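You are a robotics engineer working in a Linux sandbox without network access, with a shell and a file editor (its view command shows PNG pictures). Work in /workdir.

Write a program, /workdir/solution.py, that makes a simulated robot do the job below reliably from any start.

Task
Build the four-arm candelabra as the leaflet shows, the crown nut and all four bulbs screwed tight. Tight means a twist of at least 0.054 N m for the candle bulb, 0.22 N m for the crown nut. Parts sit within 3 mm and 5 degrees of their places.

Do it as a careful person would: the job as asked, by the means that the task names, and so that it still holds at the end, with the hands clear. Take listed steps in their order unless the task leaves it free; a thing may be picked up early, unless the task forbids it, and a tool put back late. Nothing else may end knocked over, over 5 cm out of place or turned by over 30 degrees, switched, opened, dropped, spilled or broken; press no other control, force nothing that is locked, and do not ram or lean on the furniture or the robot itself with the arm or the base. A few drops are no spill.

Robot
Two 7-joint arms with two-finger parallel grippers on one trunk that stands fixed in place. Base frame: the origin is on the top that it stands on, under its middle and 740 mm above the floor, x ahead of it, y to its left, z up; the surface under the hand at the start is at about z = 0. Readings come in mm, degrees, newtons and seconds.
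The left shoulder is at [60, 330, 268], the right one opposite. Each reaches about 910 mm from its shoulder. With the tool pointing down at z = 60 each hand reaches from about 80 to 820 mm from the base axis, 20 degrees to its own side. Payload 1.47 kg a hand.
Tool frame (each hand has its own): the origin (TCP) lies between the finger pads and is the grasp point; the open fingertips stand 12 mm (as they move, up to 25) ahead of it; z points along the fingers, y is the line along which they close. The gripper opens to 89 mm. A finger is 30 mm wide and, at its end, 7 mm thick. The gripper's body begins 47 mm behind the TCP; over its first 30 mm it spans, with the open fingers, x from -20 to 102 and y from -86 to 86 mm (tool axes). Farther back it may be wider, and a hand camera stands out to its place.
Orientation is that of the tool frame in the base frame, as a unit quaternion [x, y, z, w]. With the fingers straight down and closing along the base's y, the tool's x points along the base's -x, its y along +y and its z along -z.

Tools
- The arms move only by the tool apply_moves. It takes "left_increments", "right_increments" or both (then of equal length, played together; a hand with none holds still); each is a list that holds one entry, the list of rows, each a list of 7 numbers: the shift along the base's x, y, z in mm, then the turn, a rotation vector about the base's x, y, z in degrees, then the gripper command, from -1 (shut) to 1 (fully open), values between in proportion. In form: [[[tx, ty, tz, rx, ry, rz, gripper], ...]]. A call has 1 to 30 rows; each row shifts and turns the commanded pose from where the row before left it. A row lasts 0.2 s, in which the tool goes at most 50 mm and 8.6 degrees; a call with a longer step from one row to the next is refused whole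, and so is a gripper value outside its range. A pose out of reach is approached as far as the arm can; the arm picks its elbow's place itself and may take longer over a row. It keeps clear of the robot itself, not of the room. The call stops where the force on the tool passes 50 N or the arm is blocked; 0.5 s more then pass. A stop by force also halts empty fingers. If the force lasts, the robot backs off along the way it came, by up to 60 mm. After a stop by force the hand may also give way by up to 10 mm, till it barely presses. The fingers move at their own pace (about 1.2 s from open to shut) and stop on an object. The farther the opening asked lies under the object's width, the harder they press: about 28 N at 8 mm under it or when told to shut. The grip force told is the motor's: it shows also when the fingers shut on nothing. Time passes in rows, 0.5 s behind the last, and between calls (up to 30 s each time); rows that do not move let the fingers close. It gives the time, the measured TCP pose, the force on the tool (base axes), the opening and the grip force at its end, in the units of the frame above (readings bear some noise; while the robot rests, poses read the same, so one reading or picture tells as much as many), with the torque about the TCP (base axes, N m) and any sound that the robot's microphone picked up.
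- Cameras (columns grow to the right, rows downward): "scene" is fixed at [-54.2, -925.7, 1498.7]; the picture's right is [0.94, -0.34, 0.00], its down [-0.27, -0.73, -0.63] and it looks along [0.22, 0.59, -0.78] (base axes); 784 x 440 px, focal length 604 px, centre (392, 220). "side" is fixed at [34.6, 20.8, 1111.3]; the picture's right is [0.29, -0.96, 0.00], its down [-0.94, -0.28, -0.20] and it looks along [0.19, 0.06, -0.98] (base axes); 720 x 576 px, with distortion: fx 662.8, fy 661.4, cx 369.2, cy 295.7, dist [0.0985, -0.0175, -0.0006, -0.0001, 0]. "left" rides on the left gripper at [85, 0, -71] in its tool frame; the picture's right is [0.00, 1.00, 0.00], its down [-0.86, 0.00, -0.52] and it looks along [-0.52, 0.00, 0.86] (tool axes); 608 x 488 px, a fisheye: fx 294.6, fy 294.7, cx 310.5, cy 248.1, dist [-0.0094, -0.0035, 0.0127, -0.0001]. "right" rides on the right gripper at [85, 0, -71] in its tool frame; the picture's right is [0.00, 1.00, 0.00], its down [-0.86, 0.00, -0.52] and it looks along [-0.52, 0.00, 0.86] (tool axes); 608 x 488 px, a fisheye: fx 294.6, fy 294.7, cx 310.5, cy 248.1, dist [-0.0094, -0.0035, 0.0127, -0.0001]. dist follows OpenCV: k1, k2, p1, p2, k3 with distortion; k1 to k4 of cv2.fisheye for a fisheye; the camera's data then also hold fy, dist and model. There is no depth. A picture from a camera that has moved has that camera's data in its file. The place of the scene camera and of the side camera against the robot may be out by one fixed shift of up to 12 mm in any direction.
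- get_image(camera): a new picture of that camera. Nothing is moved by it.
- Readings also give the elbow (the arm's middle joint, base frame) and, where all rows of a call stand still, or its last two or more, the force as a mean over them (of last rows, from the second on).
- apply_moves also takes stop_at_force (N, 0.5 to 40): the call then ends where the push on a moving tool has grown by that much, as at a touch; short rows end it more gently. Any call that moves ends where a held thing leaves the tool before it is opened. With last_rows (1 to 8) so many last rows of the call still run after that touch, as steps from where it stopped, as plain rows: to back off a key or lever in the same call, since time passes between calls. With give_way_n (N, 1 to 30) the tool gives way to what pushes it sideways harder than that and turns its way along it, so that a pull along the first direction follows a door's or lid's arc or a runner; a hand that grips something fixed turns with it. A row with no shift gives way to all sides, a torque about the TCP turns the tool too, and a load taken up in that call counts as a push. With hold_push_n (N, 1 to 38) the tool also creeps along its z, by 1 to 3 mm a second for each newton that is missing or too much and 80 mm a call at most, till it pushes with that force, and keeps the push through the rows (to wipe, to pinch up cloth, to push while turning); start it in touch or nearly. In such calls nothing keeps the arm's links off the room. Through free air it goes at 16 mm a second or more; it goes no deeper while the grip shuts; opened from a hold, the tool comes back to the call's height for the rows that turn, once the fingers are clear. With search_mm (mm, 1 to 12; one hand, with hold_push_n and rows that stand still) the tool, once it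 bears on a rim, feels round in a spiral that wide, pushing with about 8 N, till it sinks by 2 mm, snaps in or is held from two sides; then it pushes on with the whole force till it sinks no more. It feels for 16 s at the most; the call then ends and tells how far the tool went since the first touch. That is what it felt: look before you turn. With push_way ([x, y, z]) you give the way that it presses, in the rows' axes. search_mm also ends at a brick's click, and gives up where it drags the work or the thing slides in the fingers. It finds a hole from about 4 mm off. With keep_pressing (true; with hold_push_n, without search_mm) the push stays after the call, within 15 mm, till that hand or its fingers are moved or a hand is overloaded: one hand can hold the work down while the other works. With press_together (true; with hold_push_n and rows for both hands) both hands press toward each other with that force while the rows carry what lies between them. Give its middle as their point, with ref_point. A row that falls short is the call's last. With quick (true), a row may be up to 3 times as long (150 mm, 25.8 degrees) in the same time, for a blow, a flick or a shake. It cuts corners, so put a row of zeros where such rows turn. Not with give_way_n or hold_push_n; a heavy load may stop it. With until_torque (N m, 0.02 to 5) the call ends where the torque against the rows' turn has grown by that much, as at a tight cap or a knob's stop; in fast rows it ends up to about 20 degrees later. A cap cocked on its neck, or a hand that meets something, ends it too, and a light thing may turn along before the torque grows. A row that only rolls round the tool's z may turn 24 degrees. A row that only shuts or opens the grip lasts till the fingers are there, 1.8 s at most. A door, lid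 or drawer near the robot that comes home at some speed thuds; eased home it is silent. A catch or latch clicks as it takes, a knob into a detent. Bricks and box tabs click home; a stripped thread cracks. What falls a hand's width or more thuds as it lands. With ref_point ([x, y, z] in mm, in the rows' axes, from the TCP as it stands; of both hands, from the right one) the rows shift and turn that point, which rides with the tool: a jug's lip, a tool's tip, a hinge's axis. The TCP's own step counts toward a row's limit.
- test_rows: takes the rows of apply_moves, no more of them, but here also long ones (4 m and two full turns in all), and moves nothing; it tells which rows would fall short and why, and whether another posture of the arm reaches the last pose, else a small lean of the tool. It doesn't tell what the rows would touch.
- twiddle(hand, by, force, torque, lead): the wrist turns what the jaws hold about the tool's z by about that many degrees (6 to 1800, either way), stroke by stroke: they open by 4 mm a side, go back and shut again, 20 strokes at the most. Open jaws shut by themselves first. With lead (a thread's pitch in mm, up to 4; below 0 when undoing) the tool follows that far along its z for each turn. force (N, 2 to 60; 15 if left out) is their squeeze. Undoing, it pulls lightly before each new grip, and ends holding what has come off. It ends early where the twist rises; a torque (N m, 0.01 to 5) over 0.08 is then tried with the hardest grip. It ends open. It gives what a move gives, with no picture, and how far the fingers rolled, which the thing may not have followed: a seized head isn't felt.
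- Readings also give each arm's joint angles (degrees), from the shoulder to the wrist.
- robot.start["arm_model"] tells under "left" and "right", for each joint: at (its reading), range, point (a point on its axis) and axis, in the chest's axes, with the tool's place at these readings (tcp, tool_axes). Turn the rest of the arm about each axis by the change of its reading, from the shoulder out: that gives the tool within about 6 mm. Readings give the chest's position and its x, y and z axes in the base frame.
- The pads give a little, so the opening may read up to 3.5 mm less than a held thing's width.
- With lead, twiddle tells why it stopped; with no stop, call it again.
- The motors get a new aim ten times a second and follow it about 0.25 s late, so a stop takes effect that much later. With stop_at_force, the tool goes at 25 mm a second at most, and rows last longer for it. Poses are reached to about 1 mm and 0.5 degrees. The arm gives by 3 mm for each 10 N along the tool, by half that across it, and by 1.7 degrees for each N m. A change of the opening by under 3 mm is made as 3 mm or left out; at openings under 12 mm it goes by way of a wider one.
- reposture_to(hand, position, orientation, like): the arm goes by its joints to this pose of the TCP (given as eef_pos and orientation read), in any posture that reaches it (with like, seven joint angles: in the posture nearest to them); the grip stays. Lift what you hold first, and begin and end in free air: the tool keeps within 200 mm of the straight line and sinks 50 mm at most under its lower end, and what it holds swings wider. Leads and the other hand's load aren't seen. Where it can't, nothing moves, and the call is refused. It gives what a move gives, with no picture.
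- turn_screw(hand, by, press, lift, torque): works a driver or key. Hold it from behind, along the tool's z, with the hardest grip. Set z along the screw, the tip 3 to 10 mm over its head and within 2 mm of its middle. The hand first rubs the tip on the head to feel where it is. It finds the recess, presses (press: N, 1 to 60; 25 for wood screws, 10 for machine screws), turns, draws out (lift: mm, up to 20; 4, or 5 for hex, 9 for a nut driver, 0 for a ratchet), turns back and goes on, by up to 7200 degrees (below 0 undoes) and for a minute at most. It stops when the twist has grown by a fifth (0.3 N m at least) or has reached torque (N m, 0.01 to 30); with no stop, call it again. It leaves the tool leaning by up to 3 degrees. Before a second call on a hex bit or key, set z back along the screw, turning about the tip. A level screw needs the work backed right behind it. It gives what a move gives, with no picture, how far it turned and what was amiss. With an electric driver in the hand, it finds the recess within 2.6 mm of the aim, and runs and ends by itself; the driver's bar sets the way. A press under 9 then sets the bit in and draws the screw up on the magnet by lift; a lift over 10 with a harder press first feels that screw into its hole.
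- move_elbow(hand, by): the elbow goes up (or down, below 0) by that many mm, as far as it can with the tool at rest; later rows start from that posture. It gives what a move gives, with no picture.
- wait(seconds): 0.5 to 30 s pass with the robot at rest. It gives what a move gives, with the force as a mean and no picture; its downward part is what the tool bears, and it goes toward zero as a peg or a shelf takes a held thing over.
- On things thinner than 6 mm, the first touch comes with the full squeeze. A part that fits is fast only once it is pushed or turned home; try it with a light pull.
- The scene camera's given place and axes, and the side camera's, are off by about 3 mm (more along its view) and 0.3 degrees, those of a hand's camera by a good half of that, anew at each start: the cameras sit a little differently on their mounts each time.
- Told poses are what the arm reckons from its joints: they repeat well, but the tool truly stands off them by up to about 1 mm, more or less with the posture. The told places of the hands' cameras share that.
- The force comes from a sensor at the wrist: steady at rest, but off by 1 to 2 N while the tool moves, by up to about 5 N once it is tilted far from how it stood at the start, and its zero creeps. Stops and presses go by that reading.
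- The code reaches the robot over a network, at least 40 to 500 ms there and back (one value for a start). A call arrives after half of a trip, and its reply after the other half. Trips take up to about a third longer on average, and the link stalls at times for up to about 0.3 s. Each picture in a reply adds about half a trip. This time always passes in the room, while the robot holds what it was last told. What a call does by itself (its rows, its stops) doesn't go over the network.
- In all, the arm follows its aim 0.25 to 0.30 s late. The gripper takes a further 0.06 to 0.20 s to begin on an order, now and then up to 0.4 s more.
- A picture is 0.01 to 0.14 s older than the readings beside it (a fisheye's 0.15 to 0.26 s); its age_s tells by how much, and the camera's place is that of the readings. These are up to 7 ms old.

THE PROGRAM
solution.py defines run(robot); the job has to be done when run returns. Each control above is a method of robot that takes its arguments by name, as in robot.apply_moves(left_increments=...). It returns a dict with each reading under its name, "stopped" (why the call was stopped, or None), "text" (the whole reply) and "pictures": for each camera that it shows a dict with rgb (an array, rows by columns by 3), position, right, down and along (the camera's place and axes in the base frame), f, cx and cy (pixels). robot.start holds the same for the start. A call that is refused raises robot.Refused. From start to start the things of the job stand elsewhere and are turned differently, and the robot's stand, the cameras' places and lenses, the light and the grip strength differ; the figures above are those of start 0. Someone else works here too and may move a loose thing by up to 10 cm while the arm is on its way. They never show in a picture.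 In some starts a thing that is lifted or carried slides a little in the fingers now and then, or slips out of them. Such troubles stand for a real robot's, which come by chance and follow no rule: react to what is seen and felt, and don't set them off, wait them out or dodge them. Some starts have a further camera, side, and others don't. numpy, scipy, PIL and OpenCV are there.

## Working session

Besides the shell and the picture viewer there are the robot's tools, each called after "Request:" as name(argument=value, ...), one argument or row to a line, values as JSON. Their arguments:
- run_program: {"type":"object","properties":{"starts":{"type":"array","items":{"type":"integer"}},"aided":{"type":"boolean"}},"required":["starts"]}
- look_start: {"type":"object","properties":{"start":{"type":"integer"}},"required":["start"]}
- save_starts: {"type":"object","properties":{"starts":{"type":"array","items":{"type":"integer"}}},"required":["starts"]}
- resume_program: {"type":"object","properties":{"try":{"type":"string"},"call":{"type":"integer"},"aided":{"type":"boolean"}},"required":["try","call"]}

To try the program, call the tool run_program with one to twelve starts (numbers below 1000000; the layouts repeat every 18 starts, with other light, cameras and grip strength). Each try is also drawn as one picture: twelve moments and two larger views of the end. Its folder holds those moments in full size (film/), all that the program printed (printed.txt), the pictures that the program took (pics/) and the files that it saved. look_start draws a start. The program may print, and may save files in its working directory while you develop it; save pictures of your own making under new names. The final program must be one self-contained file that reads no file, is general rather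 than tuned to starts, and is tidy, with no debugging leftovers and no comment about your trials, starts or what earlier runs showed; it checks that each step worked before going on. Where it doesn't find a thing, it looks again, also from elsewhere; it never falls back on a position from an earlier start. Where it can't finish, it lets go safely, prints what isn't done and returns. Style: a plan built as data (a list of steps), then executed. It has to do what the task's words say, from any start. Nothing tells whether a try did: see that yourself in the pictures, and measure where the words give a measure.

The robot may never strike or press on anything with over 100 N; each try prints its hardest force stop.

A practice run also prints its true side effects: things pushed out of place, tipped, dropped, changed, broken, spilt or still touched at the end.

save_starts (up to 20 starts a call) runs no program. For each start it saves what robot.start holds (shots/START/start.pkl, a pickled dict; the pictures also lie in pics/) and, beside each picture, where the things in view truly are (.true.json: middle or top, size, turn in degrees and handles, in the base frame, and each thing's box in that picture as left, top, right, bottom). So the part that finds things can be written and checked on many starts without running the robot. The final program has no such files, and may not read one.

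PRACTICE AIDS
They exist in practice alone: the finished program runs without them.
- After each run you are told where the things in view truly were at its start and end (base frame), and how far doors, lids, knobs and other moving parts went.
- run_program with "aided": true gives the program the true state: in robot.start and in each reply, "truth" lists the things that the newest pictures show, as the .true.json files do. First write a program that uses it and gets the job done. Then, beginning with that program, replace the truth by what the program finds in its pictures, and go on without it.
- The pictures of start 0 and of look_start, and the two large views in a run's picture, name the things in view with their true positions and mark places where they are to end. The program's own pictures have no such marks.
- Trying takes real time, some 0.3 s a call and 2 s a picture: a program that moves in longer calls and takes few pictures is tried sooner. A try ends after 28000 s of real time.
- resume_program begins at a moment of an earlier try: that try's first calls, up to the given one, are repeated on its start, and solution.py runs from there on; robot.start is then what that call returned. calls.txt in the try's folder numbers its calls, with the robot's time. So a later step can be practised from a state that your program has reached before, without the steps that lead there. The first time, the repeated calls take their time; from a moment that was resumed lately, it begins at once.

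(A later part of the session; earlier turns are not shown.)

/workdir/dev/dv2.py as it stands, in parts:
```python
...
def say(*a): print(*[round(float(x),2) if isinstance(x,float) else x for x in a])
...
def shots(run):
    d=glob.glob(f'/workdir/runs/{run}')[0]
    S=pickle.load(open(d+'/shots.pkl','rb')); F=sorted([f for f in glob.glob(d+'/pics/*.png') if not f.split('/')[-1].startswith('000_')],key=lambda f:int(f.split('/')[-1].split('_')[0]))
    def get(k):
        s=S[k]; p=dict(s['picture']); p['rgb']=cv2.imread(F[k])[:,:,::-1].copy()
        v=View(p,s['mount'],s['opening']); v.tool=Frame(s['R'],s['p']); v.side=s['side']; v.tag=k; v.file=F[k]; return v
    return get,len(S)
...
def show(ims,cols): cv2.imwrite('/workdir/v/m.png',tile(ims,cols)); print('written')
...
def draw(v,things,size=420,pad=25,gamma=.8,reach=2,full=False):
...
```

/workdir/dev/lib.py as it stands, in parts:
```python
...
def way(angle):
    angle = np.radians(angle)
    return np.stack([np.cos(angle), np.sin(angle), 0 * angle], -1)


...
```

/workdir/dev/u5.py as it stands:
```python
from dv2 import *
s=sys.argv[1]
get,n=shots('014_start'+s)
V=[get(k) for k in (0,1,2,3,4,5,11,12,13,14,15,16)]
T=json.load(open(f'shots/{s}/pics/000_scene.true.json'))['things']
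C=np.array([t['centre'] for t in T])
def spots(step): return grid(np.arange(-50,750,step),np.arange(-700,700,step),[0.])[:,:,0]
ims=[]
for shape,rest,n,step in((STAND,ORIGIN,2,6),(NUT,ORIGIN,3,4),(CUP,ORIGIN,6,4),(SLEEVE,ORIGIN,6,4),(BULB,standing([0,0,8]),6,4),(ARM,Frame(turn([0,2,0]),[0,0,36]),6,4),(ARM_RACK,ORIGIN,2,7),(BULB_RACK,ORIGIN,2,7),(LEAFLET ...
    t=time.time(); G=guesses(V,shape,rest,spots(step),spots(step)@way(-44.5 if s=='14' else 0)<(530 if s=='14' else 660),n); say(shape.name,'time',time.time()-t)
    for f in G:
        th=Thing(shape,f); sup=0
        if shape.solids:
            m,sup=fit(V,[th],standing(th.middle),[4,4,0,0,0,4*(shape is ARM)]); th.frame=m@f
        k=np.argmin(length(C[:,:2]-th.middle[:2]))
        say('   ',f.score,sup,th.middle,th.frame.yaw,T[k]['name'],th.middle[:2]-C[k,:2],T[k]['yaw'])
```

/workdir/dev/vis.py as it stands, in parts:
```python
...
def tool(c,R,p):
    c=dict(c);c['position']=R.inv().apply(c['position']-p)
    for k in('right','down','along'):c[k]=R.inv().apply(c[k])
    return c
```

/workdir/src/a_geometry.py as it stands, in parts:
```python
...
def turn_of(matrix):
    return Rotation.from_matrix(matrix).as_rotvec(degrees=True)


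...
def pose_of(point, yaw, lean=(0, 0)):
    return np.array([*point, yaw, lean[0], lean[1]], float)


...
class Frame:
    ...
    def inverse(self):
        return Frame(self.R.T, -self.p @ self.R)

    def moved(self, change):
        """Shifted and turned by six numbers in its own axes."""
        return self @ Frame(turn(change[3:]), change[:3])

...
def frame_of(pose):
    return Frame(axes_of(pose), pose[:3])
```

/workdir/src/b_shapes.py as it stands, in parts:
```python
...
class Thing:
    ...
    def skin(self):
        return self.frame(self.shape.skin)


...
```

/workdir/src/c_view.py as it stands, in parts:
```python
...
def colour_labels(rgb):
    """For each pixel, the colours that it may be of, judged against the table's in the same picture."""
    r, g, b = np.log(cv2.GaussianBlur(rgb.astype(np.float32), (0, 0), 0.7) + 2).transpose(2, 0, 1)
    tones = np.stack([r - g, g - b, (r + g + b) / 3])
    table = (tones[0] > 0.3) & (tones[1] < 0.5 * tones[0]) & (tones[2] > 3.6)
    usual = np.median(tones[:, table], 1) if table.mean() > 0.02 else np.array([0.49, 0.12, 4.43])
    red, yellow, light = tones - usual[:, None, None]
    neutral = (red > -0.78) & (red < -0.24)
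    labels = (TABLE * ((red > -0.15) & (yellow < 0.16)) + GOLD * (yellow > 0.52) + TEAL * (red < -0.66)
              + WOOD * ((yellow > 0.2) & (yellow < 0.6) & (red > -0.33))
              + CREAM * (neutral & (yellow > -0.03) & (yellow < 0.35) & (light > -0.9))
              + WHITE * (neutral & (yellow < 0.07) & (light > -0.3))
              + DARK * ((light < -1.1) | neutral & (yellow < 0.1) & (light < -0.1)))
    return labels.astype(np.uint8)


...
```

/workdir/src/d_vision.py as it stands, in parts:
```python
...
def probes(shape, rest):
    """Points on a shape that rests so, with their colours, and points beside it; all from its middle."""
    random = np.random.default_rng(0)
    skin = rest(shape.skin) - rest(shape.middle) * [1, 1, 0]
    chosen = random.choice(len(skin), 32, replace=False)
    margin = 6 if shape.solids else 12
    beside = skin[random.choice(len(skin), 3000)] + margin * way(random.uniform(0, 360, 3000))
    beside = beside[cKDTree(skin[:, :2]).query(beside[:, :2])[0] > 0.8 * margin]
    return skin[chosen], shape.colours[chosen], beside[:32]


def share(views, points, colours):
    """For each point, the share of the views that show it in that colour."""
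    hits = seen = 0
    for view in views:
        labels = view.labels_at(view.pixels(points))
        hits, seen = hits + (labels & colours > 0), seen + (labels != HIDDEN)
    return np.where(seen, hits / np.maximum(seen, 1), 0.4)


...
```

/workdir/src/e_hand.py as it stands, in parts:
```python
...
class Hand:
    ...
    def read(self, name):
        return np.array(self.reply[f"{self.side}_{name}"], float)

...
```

View /workdir/v/m.png

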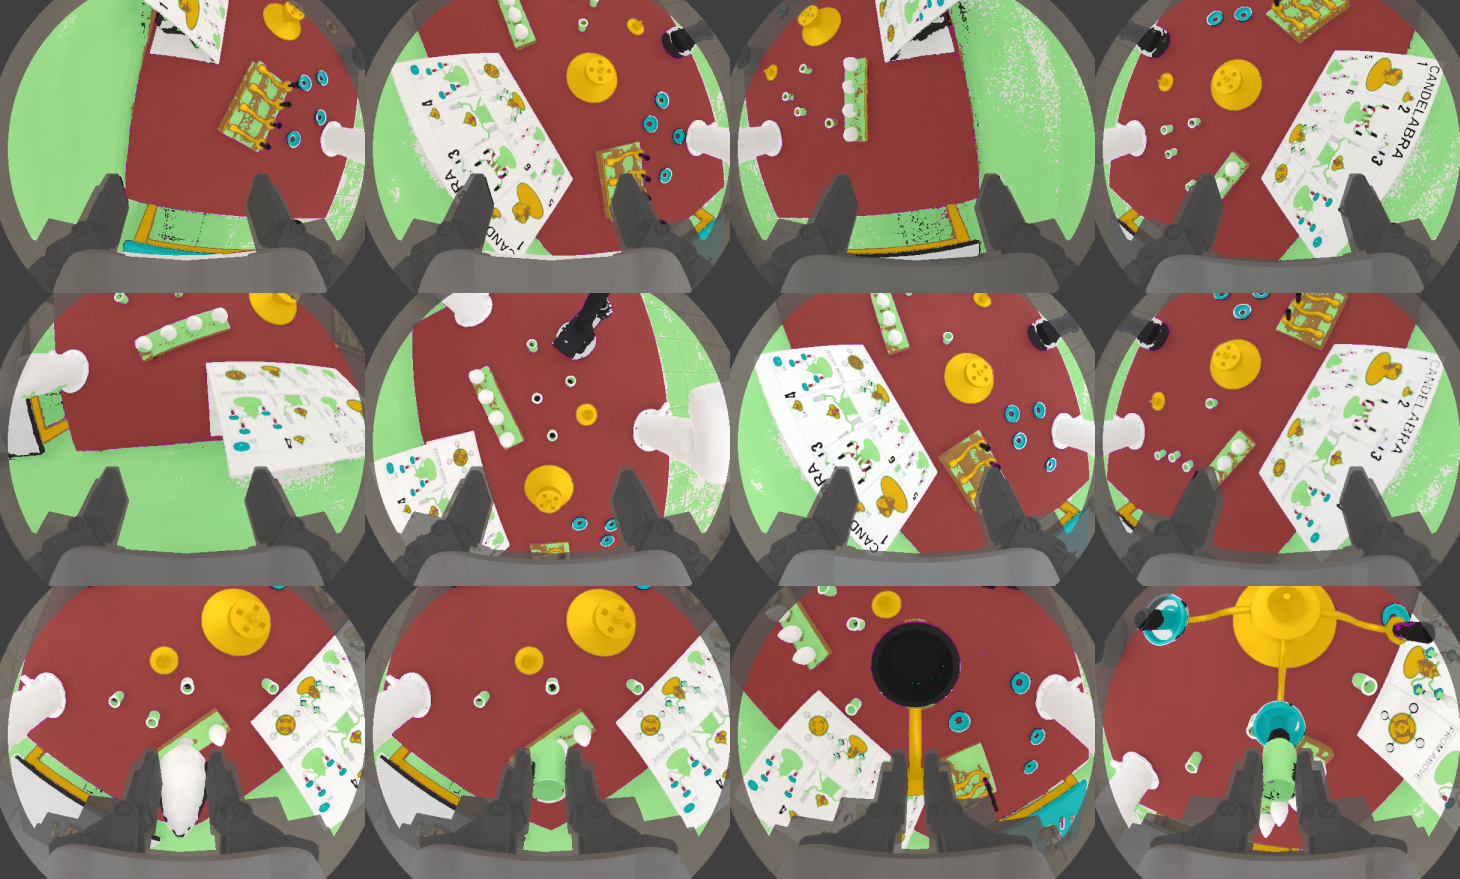

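```bash
cd /workdir && python3 - <<'E'
s=open('src/c_view.py').read()
s=s.replace("(yellow > -0.03) & (yellow < 0.35)","(yellow > -0.03) & (red + yellow < -0.05)")
open('src/c_view.py','w').write(s)
s=open('src/d_vision.py').read()
a=s.index("    chosen = random.choice"); b=s.index("def share")
s=s[:a]+'''    margin = 6 if shape.solids else 12
    chosen, aside = random.choice(len(skin), 20000), margin * way(random.uniform(0, 360, 20000))
    rim = np.flatnonzero(cKDTree(skin[:, :2]).query((skin[chosen] + aside)[:, :2])[0] > 0.85 * margin)[:32]
    anywhere = chosen[:16 if shape.solids else 0]
    return (np.vstack([skin[anywhere], skin[chosen[rim]] - 0.45 * aside[rim]]),
            shape.colours[np.r_[anywhere, chosen[rim]]], skin[chosen[rim]] + aside[rim])


'''+s[b:]
open('src/d_vision.py','w').write(s)
E
for s in 1 14 17; do python3 dev/u5.py $s | cut -c1-60 > v/o$s.txt; done; paste v/o1.txt v/o14.txt v/o17.txt | column -t -s$'\t' | cut -c1-190
```

```text
bash: column: command not found
```

```bash
cd /workdir && pr -m -t -w 170 v/o1.txt v/o14.txt v/o17.txt | expand
```

```text
stand time 0.07                                          stand time 0.07                                          stand time 0.07
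    0.87 0.6 [332.74 -10.25  55.  ] 0.0 candelabra stand     0.86 0.63 [378.3  181.06  55.  ] 0.0 candelabra stan     0.78 0.62 [313.12  22.33  55.  ] 0.0 candelabra stan
    0.36 0.23 [333.11 -31.52  55.  ] 0.0 candelabra stan     0.37 0.22 [375.1  160.71  55.  ] 0.0 candelabra stan     0.34 0.19 [316.57   3.02  55.  ] 0.0 candelabra stan
crown nut time 0.14                                      crown nut time 0.2                                       crown nut time 0.14
    0.84 0.7 [111.37 -98.1   23.  ] 0.0 candle sleeve [-     0.83 0.79 [145.6  140.09  23.  ] 0.0 candle sleeve [     0.79 0.53 [ 124.98 -180.64   23.  ] 0.0 candle sleev
    0.52 0.17 [375.47 -16.09  23.  ] 0.0 candelabra stan     0.5 0.22 [422.21 182.05  23.  ] 0.0 candelabra stand     0.51 0.19 [356.17  26.15  23.  ] 0.0 candelabra stan
    0.42 0.15 [371.36   7.78  23.  ] 0.0 candelabra stan     0.43 0.08 [  56.88 -578.02   23.  ] 0.0 candle sleev     0.39 0.26 [323.69  65.08  23.  ] 0.0 candelabra stan
drip cup time 0.08                                       drip cup time 0.09                                       drip cup time 0.07
    0.76 0.78 [238.9  183.28   7.  ] 0.0 enamel drip cup     0.82 0.82 [503.52 596.34   7.  ] 0.0 enamel drip cup     0.77 0.69 [247.2 169.5   7. ] 0.0 enamel drip cup [
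    0.75 0.77 [149.98 273.22   7.  ] 0.0 enamel drip cup     0.79 0.82 [442.11 479.41   7.  ] 0.0 enamel drip cup     0.77 0.71 [257.11 255.69   7.  ] 0.0 enamel drip cup
    0.71 0.78 [248.31 367.82   7.  ] 0.0 enamel drip cup     0.79 0.73 [429.66 336.39   7.  ] 0.0 enamel drip cup     0.75 0.71 [145.22 207.81   7.  ] 0.0 enamel drip cup
    0.68 0.7 [164.35 139.07   7.  ] 0.0 enamel drip cup      0.75 0.85 [377.89 439.81   7.  ] 0.0 enamel drip cup     0.73 0.73 [162.32 408.87   7.  ] 0.0 enamel drip cup
    0.25 0.18 [120.75 257.29   7.  ] 0.0 enamel drip cup     0.21 0.14 [402.92 321.75   7.  ] 0.0 enamel drip cup     0.25 0.17 [118.03 188.88   7.  ] 0.0 enamel drip cup
    0.23 0.17 [220.77 350.13   7.  ] 0.0 enamel drip cup sleeve time 0.88                                             0.24 0.15 [230.05 238.48   7.  ] 0.0 enamel drip cup
sleeve time 0.65                                             0.53 0.75 [242.83  95.11  19.  ] 0.0 candle sleeve [ sleeve time 0.87
    0.49 0.59 [ 280.06 -155.16   19.  ] 0.0 candle sleev     0.46 0.69 [103.23  51.94  19.  ] 0.0 candle sleeve [     0.41 0.51 [ 324.39 -296.72   19.  ] 0.0 candle sleev
    0.48 0.65 [ 345.3  -337.58   19.  ] 0.0 candle sleev     0.45 0.63 [187.52   9.6   19.  ] 0.0 candle sleeve [     0.4 0.52 [ 269.67 -296.15   19.  ] 0.0 candle sleeve
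    0.47 0.67 [ 241.65 -279.22   19.  ] 0.0 candle sleev     0.37 0.38 [556.1   72.52  19.  ] 0.0 candelabra stan     0.37 0.36 [553.44  31.63  19.  ] 0.0 candelabra arm
    0.45 0.66 [ 199.04 -218.53   19.  ] 0.0 candle sleev     0.36 0.26 [555.7  -35.94  19.  ] 0.0 candle bulb [24     0.36 0.5 [ 217.6  -320.83   19.  ] 0.0 candle sleeve
    0.36 0.47 [539.41  61.15  19.  ] 0.0 candelabra stan     0.35 0.38 [626.6  143.36  19.  ] 0.0 candelabra arm      0.35 0.6 [ 317.74 -101.4    19.  ] 0.0 candle sleeve
    0.34 0.36 [550.7   34.48  19.  ] 0.0 candelabra stan bulb time 1.26                                               0.35 0.02 [ 430.45 -700.75   19.  ] 0.0 candle sleev
bulb time 0.93                                               0.86 0.62 [251.53 -96.29  51.  ] 0.0 candle bulb [-1 bulb time 0.87
    0.84 0.55 [ 441.01 -202.69   51.  ] 0.0 candle bulb      0.83 0.57 [311.66   7.29  51.  ] 0.0 candle bulb [ 0     0.78 0.41 [ 398.05 -329.43   51.  ] 0.0 candle bulb
    0.83 0.55 [ 411.32 -380.61   51.  ] 0.0 candle bulb      0.81 0.62 [ 222.58 -148.5    51.  ] 0.0 candle bulb      0.77 0.51 [ 426.44 -215.85   51.  ] 0.0 candle bulb
    0.79 0.57 [ 430.45 -262.14   51.  ] 0.0 candle bulb      0.79 0.61 [281.46 -44.29  51.  ] 0.0 candle bulb [-0     0.75 0.52 [ 440.77 -157.75   51.  ] 0.0 candle bulb
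    0.74 0.53 [ 421.64 -321.65   51.  ] 0.0 candle bulb      0.45 0.46 [390.11 -90.57  51.  ] 0.0 candle bulb [10     0.74 0.45 [ 413.4 -275.    51. ] 0.0 candle bulb [-1
    0.47 0.16 [  8.05 688.94  51.  ] 0.0 enamel drip cup     0.45 0.16 [54.31 26.33 51.  ] 0.0 candle sleeve [-48     0.45 0.42 [ 532.51 -183.53   51.  ] 0.0 candle bulb
    0.46 0.35 [ 533.5  -180.14   51.  ] 0.0 candle bulb  arm time 3.83                                                0.39 0.15 [  9.69 689.45  51.  ] 0.0 enamel drip cup
arm time 4.43                                                0.54 0.59 [577.62 326.36  55.22] 131.96 candelabra a arm time 4.17
    0.62 0.52 [398.16 331.9   55.22] 163.53 candelabra a     0.54 0.51 [713.79 446.81  55.22] 131.68 candelabra a     0.67 0.59 [421.22 249.21  55.22] -175.08 candelabra
    0.59 0.52 [414.89 389.25  55.22] 163.88 candelabra a     0.51 0.54 [622.86 366.4   55.22] 131.28 candelabra a     0.64 0.61 [411.94 368.6   55.22] -175.12 candelabra
    0.58 0.51 [380.93 274.68  55.22] 163.3 candelabra ar     0.45 0.1 [ 114.35 -495.88   55.22] -130.31 candle sl     0.63 0.56 [416.33 308.78  55.22] -175.61 candelabra
    0.56 0.51 [363.72 218.08  55.22] 163.45 candelabra a     0.42 0.04 [ 110.01 -516.65   55.22] -126.16 candle s     0.61 0.58 [425.75 189.2   55.22] -175.21 candelabra
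    0.27 0.12 [ 122.96 -700.05   55.22] 33.91 candle sle     0.41 0.54 [668.07 406.28  55.22] 132.03 candelabra a     0.23 0.21 [393.08 309.34  55.22] -8.69 candelabra ar
    0.22 0.14 [322.76  49.47  55.22] 43.65 candelabra st arm rack time 2.44                                           0.22 0.12 [315.88  84.73  55.22] 16.93 candelabra st
arm rack time 2.51                                           0.74 0 [643. 385.  23.] 132.0 candelabra arm [20. 19 arm rack time 2.73
    0.89 0 [391. 301.  23.] 162.0 candelabra arm [ 9. 26     0.62 0 [622. 364.  23.] -51.0 candelabra arm [-1. -2     0.85 0 [426. 280.  23.] -174.0 candelabra arm [ 5. 3
    0.58 0 [384. 266.  23.] -18.0 candelabra arm [ 2. -9 bulb rack time 2.96                                          0.59 0 [426. 238.  23.] 0.0 candelabra arm [  5. -12
bulb rack time 2.9                                           0.73 0 [272. -70.  14.] -30.0 candle bulb [-10. -26. bulb rack time 2.93
    0.72 0 [ 426. -294.   14.] 171.0 candle bulb [ -5. -     0.61 0 [286. -42.  14.] 150.0 candle bulb [4. 2.] 61     0.77 0 [ 419. -245.   14.] 168.0 candle bulb [ 4. 28
    0.67 0 [426. 287.  14.] -18.0 candelabra arm [44. 12 leaflet time 6.1                                             0.65 0 [461. 280.  14.] 6.0 candelabra arm [40. 30.]
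leaflet time 5.69                                            0.81 0 [560.     0.   134.72] -45.0 candle bulb [249 leaflet time 4.96
    0.71 0 [600.     0.   134.72] 3.0 candle bulb [159.                                                               0.78 0 [600.     0.   134.72] 0.0 candle bulb [158.
```

```bash
cd /workdir && cat > dev/u6.py <<'E'
from dv2 import *
get,n=shots('017_start0')
ims=[]
for k,shape,G in((0,NUT,frame_of(pose_of([0,0,31],0))),(3,BULB,frame_of(pose_of([0,0,58],0))),(6,SLEEVE,frame_of(pose_of([0,0,42],0))),(9,CUP,frame_of(pose_of([0,0,26],0))),(12,ARM,frame_of(pose_of([8.7,0,26],180)))):
    v=get(k); th=Thing(shape,v.tool@G.inverse()); t=time.time()
    piv=v.tool.moved([0,0,12,0,0,0])
    m,sup=fit([v],[th],piv,[2,.4,2,.4,3,.3]); th.frame=m@th.frame
    d=piv.inverse()@m@piv
    say(shape.name,sup,d.p,turn_of(d.R),time.time()-t)
    ims.append(draw(v,[th],400,15))
    w=get(k+1); w.labels[w.labels==HIDDEN]=0; t2=Thing(shape,th.frame); m,sup=fit([w],[t2],piv,[4,4,4,2,2,2],(10,6,4,2,2)); t2.frame=m@t2.frame
    d=piv.inverse()@m@piv; say('    side',sup,d.p,turn_of(d.R))
    ims.append(draw(w,[t2],400,8))
show(ims[0::2]+ims[1::2],5)
E
python3 dev/u6.py
```

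```text
crown nut 0.73 [-0.21 -0.19  0.01] [ 0.02 -0.08 -0.  ] 0.02
    side 0.62 [-2.39 -1.87  2.03] [-0.31 -0.4  -0.  ]
bulb 0.76 [0.11 0.12 1.34] [-0.26 -0.88 -0.  ] 0.02
    side 0.45 [-0.45 -2.03  0.2 ] [0.84 0.08 0.01]
sleeve 0.71 [-0.72 -0.09  0.12] [ 0.06  0.   -0.  ] 0.02
    side 0.53 [-2.72 -3.71  4.29] [ 0.11 -0.27  0.01]
drip cup 0.83 [-1.3  -0.13  1.13] [-0.01 -0.83 -0.  ] 0.02
    side 0.54 [-0.3  -0.51  1.15] [ 0.04 -0.91  0.  ]
arm 0.44 [-0.3  -0.01  0.19] [ 0.18 -0.95  0.12] 0.04
    side 0.48 [ 0.9   1.   -0.46] [ 1.31  1.12 -0.46]
written
```

View /workdir/v/m.png

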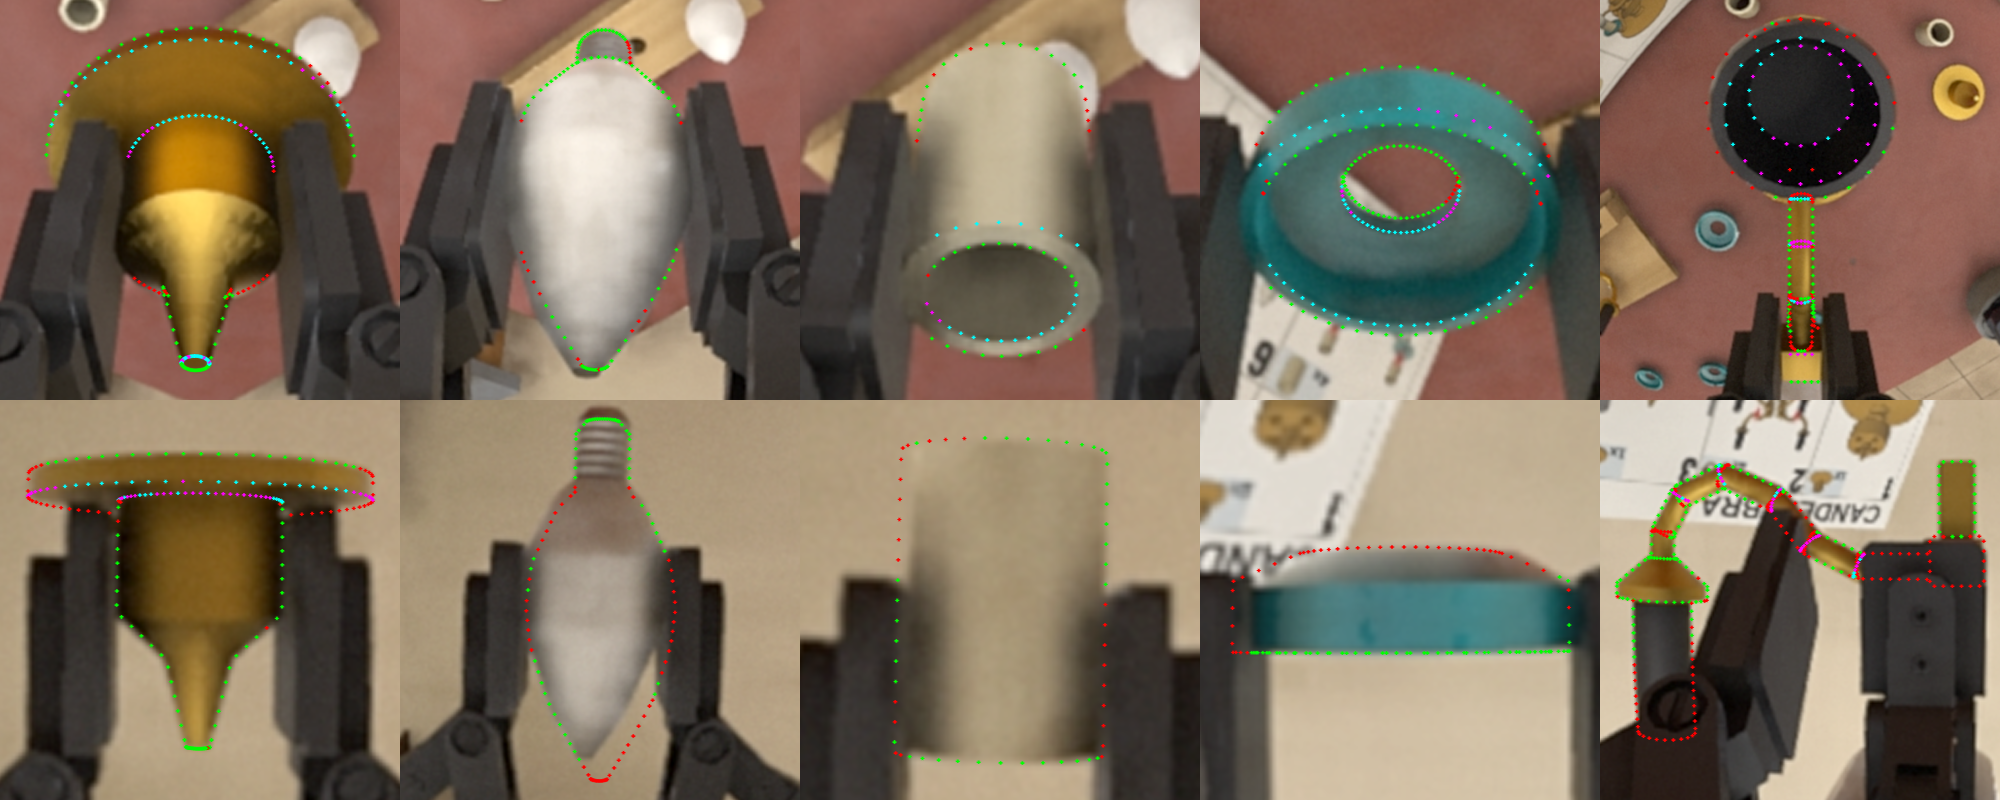

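```bash
cd /workdir && cut -c1-250 runs/008_start0/log.txt | head -24; echo; cut -c1-250 runs/009_start0/log.txt | head -24; echo; grep -v "^tight" runs/013_start0/log.txt | cut -c1-230 | sed -n 20,52p
```

```text
from [0, 0, 30] cmd [ 324.7 -109.8   80. ] eef-cmd [-0.3  0.2  0.8] cam-cmd [ 0.76 -0.51  0.95] nut [272.24 -80.36]
from [30, 0, 0] cmd [ 324.7 -109.8   80. ] eef-cmd [ 0.3 -0.2  0.6] cam-cmd [ 1.58 -0.51  0.67] nut [271.53 -80.31]
from [-30, 0, 0] cmd [ 324.7 -109.8   80. ] eef-cmd [-0.1  0.   0.6] cam-cmd [ 0.89 -0.44  0.96] nut [272.16 -80.06]
from [0, 30, 0] cmd [ 324.7 -109.8   80. ] eef-cmd [-0.   0.7  0. ] cam-cmd [ 1.35  0.2  -0.14] nut [272.11 -80.43]
from [0, -30, 0] cmd [ 324.7 -109.8   80. ] eef-cmd [0.2 0.8 0.4] cam-cmd [1.65 0.12 0.24] nut [271.79 -80.51]
from [0, 0, -10] cmd [ 324.7 -109.8   80. ] eef-cmd [0.5 0.8 0. ] cam-cmd [1.85 0.21 0.25] nut [271.54 -80.47]
ramp cmd [ 324.9 -109.6   80. ] eef-cmd [ 0.2  0.6 -0.1] cam-cmd [ 1.64 -0.1   0.15] nut [271.85 -80.19]
ramp cmd [ 325.1 -109.4   80. ] eef-cmd [ 0.   0.4 -0.1] cam-cmd [ 1.44 -0.3   0.15] nut [272.05 -79.99]
ramp cmd [ 325.3 -109.2   80. ] eef-cmd [-0.2  0.2 -0.1] cam-cmd [ 1.24 -0.5   0.15] nut [272.28 -79.79]
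ramp cmd [ 325.5 -109.    80. ] eef-cmd [0.  0.9 0. ] cam-cmd [1.27 0.09 0.09] nut [272.13 -80.54]
ramp cmd [ 325.3 -109.2   80. ] eef-cmd [0.2 1.1 0.1] cam-cmd [1.47 0.29 0.09] nut [271.92 -80.74]
ramp cmd [ 325.1 -109.4   80. ] eef-cmd [0.  0.3 0.2] cam-cmd [ 1.34 -0.3   0.15] nut [272.06 -80.  ]
ramp cmd [ 324.7 -109.8   80. ] eef-cmd [0.4 0.7 0.1] cam-cmd [1.74 0.1  0.15] nut [271.68 -80.4 ]
nut grip 359.9 p [272.  -79.4  31.6] ypr [-30.   -0.1  -0.2] F [ 0.3 -0.4  0. ] M [0.01 0.07 0.02] w 28.8 27.7 j7 -100.6 
lift 362.2 p [272.7 -79.6 220.6] ypr [-30.   -0.1  -0.2] F [ 0.3  0.4 -1.2] M [-0.06  0.05  0.01] w 28.8 28.2 j7 -106.6 
touch 369.3 p [328.2  80.5 141.6] ypr [-30.   -0.1  -0.2] F [0.5 0.5 0.1] M [-0.03  0.04  0.01] w 28.8 28.4 j7 -89.4 {'stopped': "stopped in row 11 (right hand): the force on the tool changed by as much as was asked; the commanded pose now lies on th
search 386.8 p [329.8  78.9 140.2] ypr [-30.7   0.1   0.3] F [1.2 1.3 2.2] M [-0.02  0.03  0.  ] w 28.8 27.4 j7 -89.0 {'the right tool went since the first touch': [1.4, -1.7, -1.4]}
turn 388.9 p [329.   79.1 139.7] ypr [-120.2    0.2   -0.1] F [-1.2 -0.6  2.8] M [-0.01  0.07  0.03] w 28.8 27.8 j7 -0.8 
turn 390.8 p [328.9  79.4 140.5] ypr [150.1  -0.2  -0.2] F [-0.6  0.1  2. ] M [-0.01  0.08  0.03] w 28.8 27.9 j7 87.8 
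turn 392.7 p [329.2  79.3 139.5] ypr [59.9 -0.1  0.2] F [-0.9 -0.4  2.7] M [-0.04  0.11  0.04] w 28.8 27.8 j7 176.8 
twiddle 409.7 p [329.3  79.6 136.7] ypr [-120.5    0.1    0.1] F [0.  0.3 0.1] M [-0.04  0.01  0.01] w 0.0 21.7 j7 -1.5 {'stopped': 'the grip shut on nothing', 'fingers rolled': 0.0, 'strokes': 0}
['fingers rolled: 0.0', 'strokes: 0', 'stopped: the grip shut on nothing']
twiddle 411.9 p [329.3  79.6 136.7] ypr [-120.5    0.1    0.1] F [ 0.1  0.5 -0.1] M [-0.07  0.01  0.01] w 0.0 21.5 j7 -1.5 {'stopped': 'the jaws are shut, and hold nothing', 'fingers rolled': 0.0, 'strokes': 0}
['fingers rolled: 0.0', 'strokes: 0', 'stopped: the jaws are shut, and hold nothing']

nut grip 335.7 p [273.  -79.6  31.3] ypr [-60.2  -0.3   0. ] F [-0.1  0.2  0. ] M [-0.03  0.01  0.02] w 28.4 27.5 j7 -70.8 
lift 338.0 p [272.7 -79.3 220.5] ypr [-60.2  -0.1   0.1] F [ 0.5  0.2 -1.4] M [-0.03  0.07  0.01] w 28.4 27.6 j7 -80.0 
touch 349.3 p [328.1  80.1 137.3] ypr [-30.   -0.   -0.1] F [ 0.3 -0.1 -1.2] M [-0.05  0.1   0.02] w 26.7 27.9 j7 -88.4 {'stopped': "stopped in row 15 (right hand): the force on the tool changed by as much as was asked; the commanded pose now lies on
search 366.8 p [327.8  79.3 137.4] ypr [-29.5   0.5   1.2] F [ 5.7 11.  -0.7] M [ 0.2  -0.07  0.02] w 26.7 27.7 j7 -89.8 {'the right tool went since the first touch': [-0.3, -1.1, 0.2]}
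turn 369.2 p [328.   79.6 136.7] ypr [-119.6    1.9    0.1] F [ 5.5 10.5  3.4] M [ 0.03 -0.13  0.05] w 26.7 28.3 j7 -0.4 
turn 371.3 p [327.9  79.8 136.3] ypr [150.7   0.6  -0.9] F [ 4.5 12.3  3.6] M [-0.2  -0.01  0.05] w 26.7 28.0 j7 88.8 
turn 373.2 p [327.7  79.5 135.9] ypr [60.5 -0.8 -0.2] F [4.5 9.2 2.4] M [ 0.14 -0.21  0.05] w 26.7 27.9 j7 176.7 
twiddle 436.5 p [328.5  79.8 131.7] ypr [80.3 -0.3  0.4] F [0.1 0.4 0.1] M [-0.07  0.01  0.02] w 41.6 0.1 j7 157.3 {'fingers rolled': 880.0, 'strokes': 6}
['chest axes: [[1.0, 0.0, 0.0], [0.0, 1.0, 0.0], [0.0, 0.0, 1.0]]', 'fingers rolled: 880.0', 'strokes: 6']
twiddle 499.2 p [328.2  80.3 128.3] ypr [80.6 -0.3 -0.3] F [ 0.   0.3 -0.2] M [-0.05  0.    0.02] w 41.6 0.1 j7 158.4 {'fingers rolled': 900.0, 'strokes': 6}
['chest axes: [[1.0, 0.0, 0.0], [0.0, 1.0, 0.0], [0.0, 0.0, 1.0]]', 'fingers rolled: 900.0', 'strokes: 6']
twiddle 525.7 p [327.5  80.4 127.7] ypr [122.3  -0.2  -0.1] F [-0.2  0.3 -0.4] M [-0.05 -0.03  0.01] w 41.6 0.1 j7 117.3 {'stopped': 'the twist at the wrist rose to the torque asked for', 'fingers rolled': 145.0, 'strokes': 3}
['fingers rolled: 145.0', 'strokes: 3', 'stopped: the twist at the wrist rose to the torque asked for']

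touch 821.3 p [229.6  43.6 185.7] ypr [-30.7   0.    0. ] F [-0.2  0.7  0.5] M [-0.09 -0.03  0.01] w 26.5 28.0 j7 -83.8 {'stopped': "stopped in row 7 (right hand): the force on the tool changed by as much as was asked; the command
search 829.8 p [228.8  42.8 147.9] ypr [-30.9  -0.1   0.1] F [-0.2  0.1  1.1] M [-0.03 -0.02  0.01] w 26.5 28.3 j7 -83.6 {'stopped': 'stopped in row 3 (right hand): it sank and bears again, or is held from two sides; the commanded
open 831.5 p [228.7  42.8 147.8] ypr [-30.9  -0.1   0.1] F [-0.1  0.1 -0.2] M [-0.03 -0.01  0.01] w 40.0 0.1 j7 -83.6 {'stops so far': '1, the hardest at 67 N'}
grip 847.9 p [ 438.  -177.9   65.5] ypr [-100.8   -0.1   -0.1] F [-0.3  0.4  0.1] M [-0.07 -0.06  0.01] w 34.9 27.7 j7 -59.2 {'stops so far': '1, the hardest at 67 N'}
lift 850.6 p [ 437.7 -177.2   99. ] ypr [-100.8   -0.1   -0.1] F [ 0.1  0.4 -0.1] M [-0.08  0.02  0.01] w 34.9 27.8 j7 -57.3 {'stops so far': '1, the hardest at 67 N'}
lift 852.9 p [ 438.3 -177.2  299.4] ypr [-100.8   -0.1   -0.2] F [-0.4  0.3 -0.8] M [-0.06 -0.05  0.01] w 34.9 27.9 j7 -53.6 {'stops so far': '1, the hardest at 67 N'}
holder outer [362.76 -28.73 146.25   9.52]
holder inner [361.83 -30.39 146.6    7.72]
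over 866.3 p [362.4 -29.9 208.1] ypr [40.1 -0.   0.1] F [-0.2  0.5 -0.3] M [-0.09 -0.02  0.01] w 34.9 28.1 j7 -139.2 {'stops so far': '1, the hardest at 67 N'}
T [362.28 -30.26 204.  ]
touch 870.2 p [362.4 -29.4 195.3] ypr [40.1  0.1  0. ] F [-0.4  0.   0.1] M [-0.03 -0.05  0.02] w 34.9 27.9 j7 -138.9 {'stopped': "stopped in row 15 (right hand): the force on the tool changed by as much as was asked; the commande
turn 872.3 p [362.4 -29.5 194.8] ypr [-50.3   0.2   0.3] F [2.2 1.6 1.8] M [ 0.   -0.03  0.03] w 34.9 27.9 j7 -64.2 {'stops so far': '1, the hardest at 67 N'}
turn 874.4 p [362.5 -29.5 194. ] ypr [-140.1    0.5   -0.1] F [-0.9 -0.5  3.4] M [-0.09 -0.06  0.02] w 34.9 28.1 j7 13.8 {'stops so far': '1, the hardest at 67 N'}
turn 876.3 p [362.5 -29.3 193.2] ypr [129.8   0.3   0. ] F [-0.7  0.1  2.8] M [-0.09 -0.01  0.02] w 34.9 27.7 j7 100.2 {'stops so far': '1, the hardest at 67 N'}
twiddle 947.1 p [362.3 -29.  188.1] ypr [-125.1   -0.1    1. ] F [ 0.   0.7 -0.1] M [-0.12  0.    0.  ] w 51.2 0.1 j7 -9.3 {'stopped': 'the twist at the wrist rose to the torque asked for', 'stops so far': '1, the hardest at 67 N'
shut 948.9 p [362.3 -29.  188.2] ypr [-125.1   -0.1    1. ] F [0.1 0.7 0.2] M [-0.13  0.02  0.  ] w 34.9 28.5 j7 -9.3 {'stops so far': '1, the hardest at 67 N'}
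SHORT [362.3 -29.  188.1] [363.  -33.7 187.7] time: 984.8
left_eef_pos: [297.5, 401.0, 347.7]
left_orientation: [-0.179, 0.984, 0.001, -0.001]
left_wrist_force: [0.3, 0.3, -0.6]
left_mean force: [0.59, 0.1, -0.39]
left_moment: [-0.04, 0.05, 0.0]
left_width: 60.3
left_grasp_force: 0.1
left_joint angles: [63.2, -70.1, -34.9, 129.9, -35.4, 112.0, -124.4]
left_elbow: [-30.8, 576.0, 408.1]
right_eef_pos: [363.0, -33.7, 187.7]
right_orientation: [0
SHORT [363.  -33.7 287.7] [362.  -29.  288.9] time: 988.3
left_eef_pos: [297.5, 401.0, 347.7]
left_orientation: [-0.179, 0.984, 0.001, -0.001]
left_wrist_force: [0.9, 0.2, -0.5]
left_mean force: [0.62, 0.12, -0.37]
```

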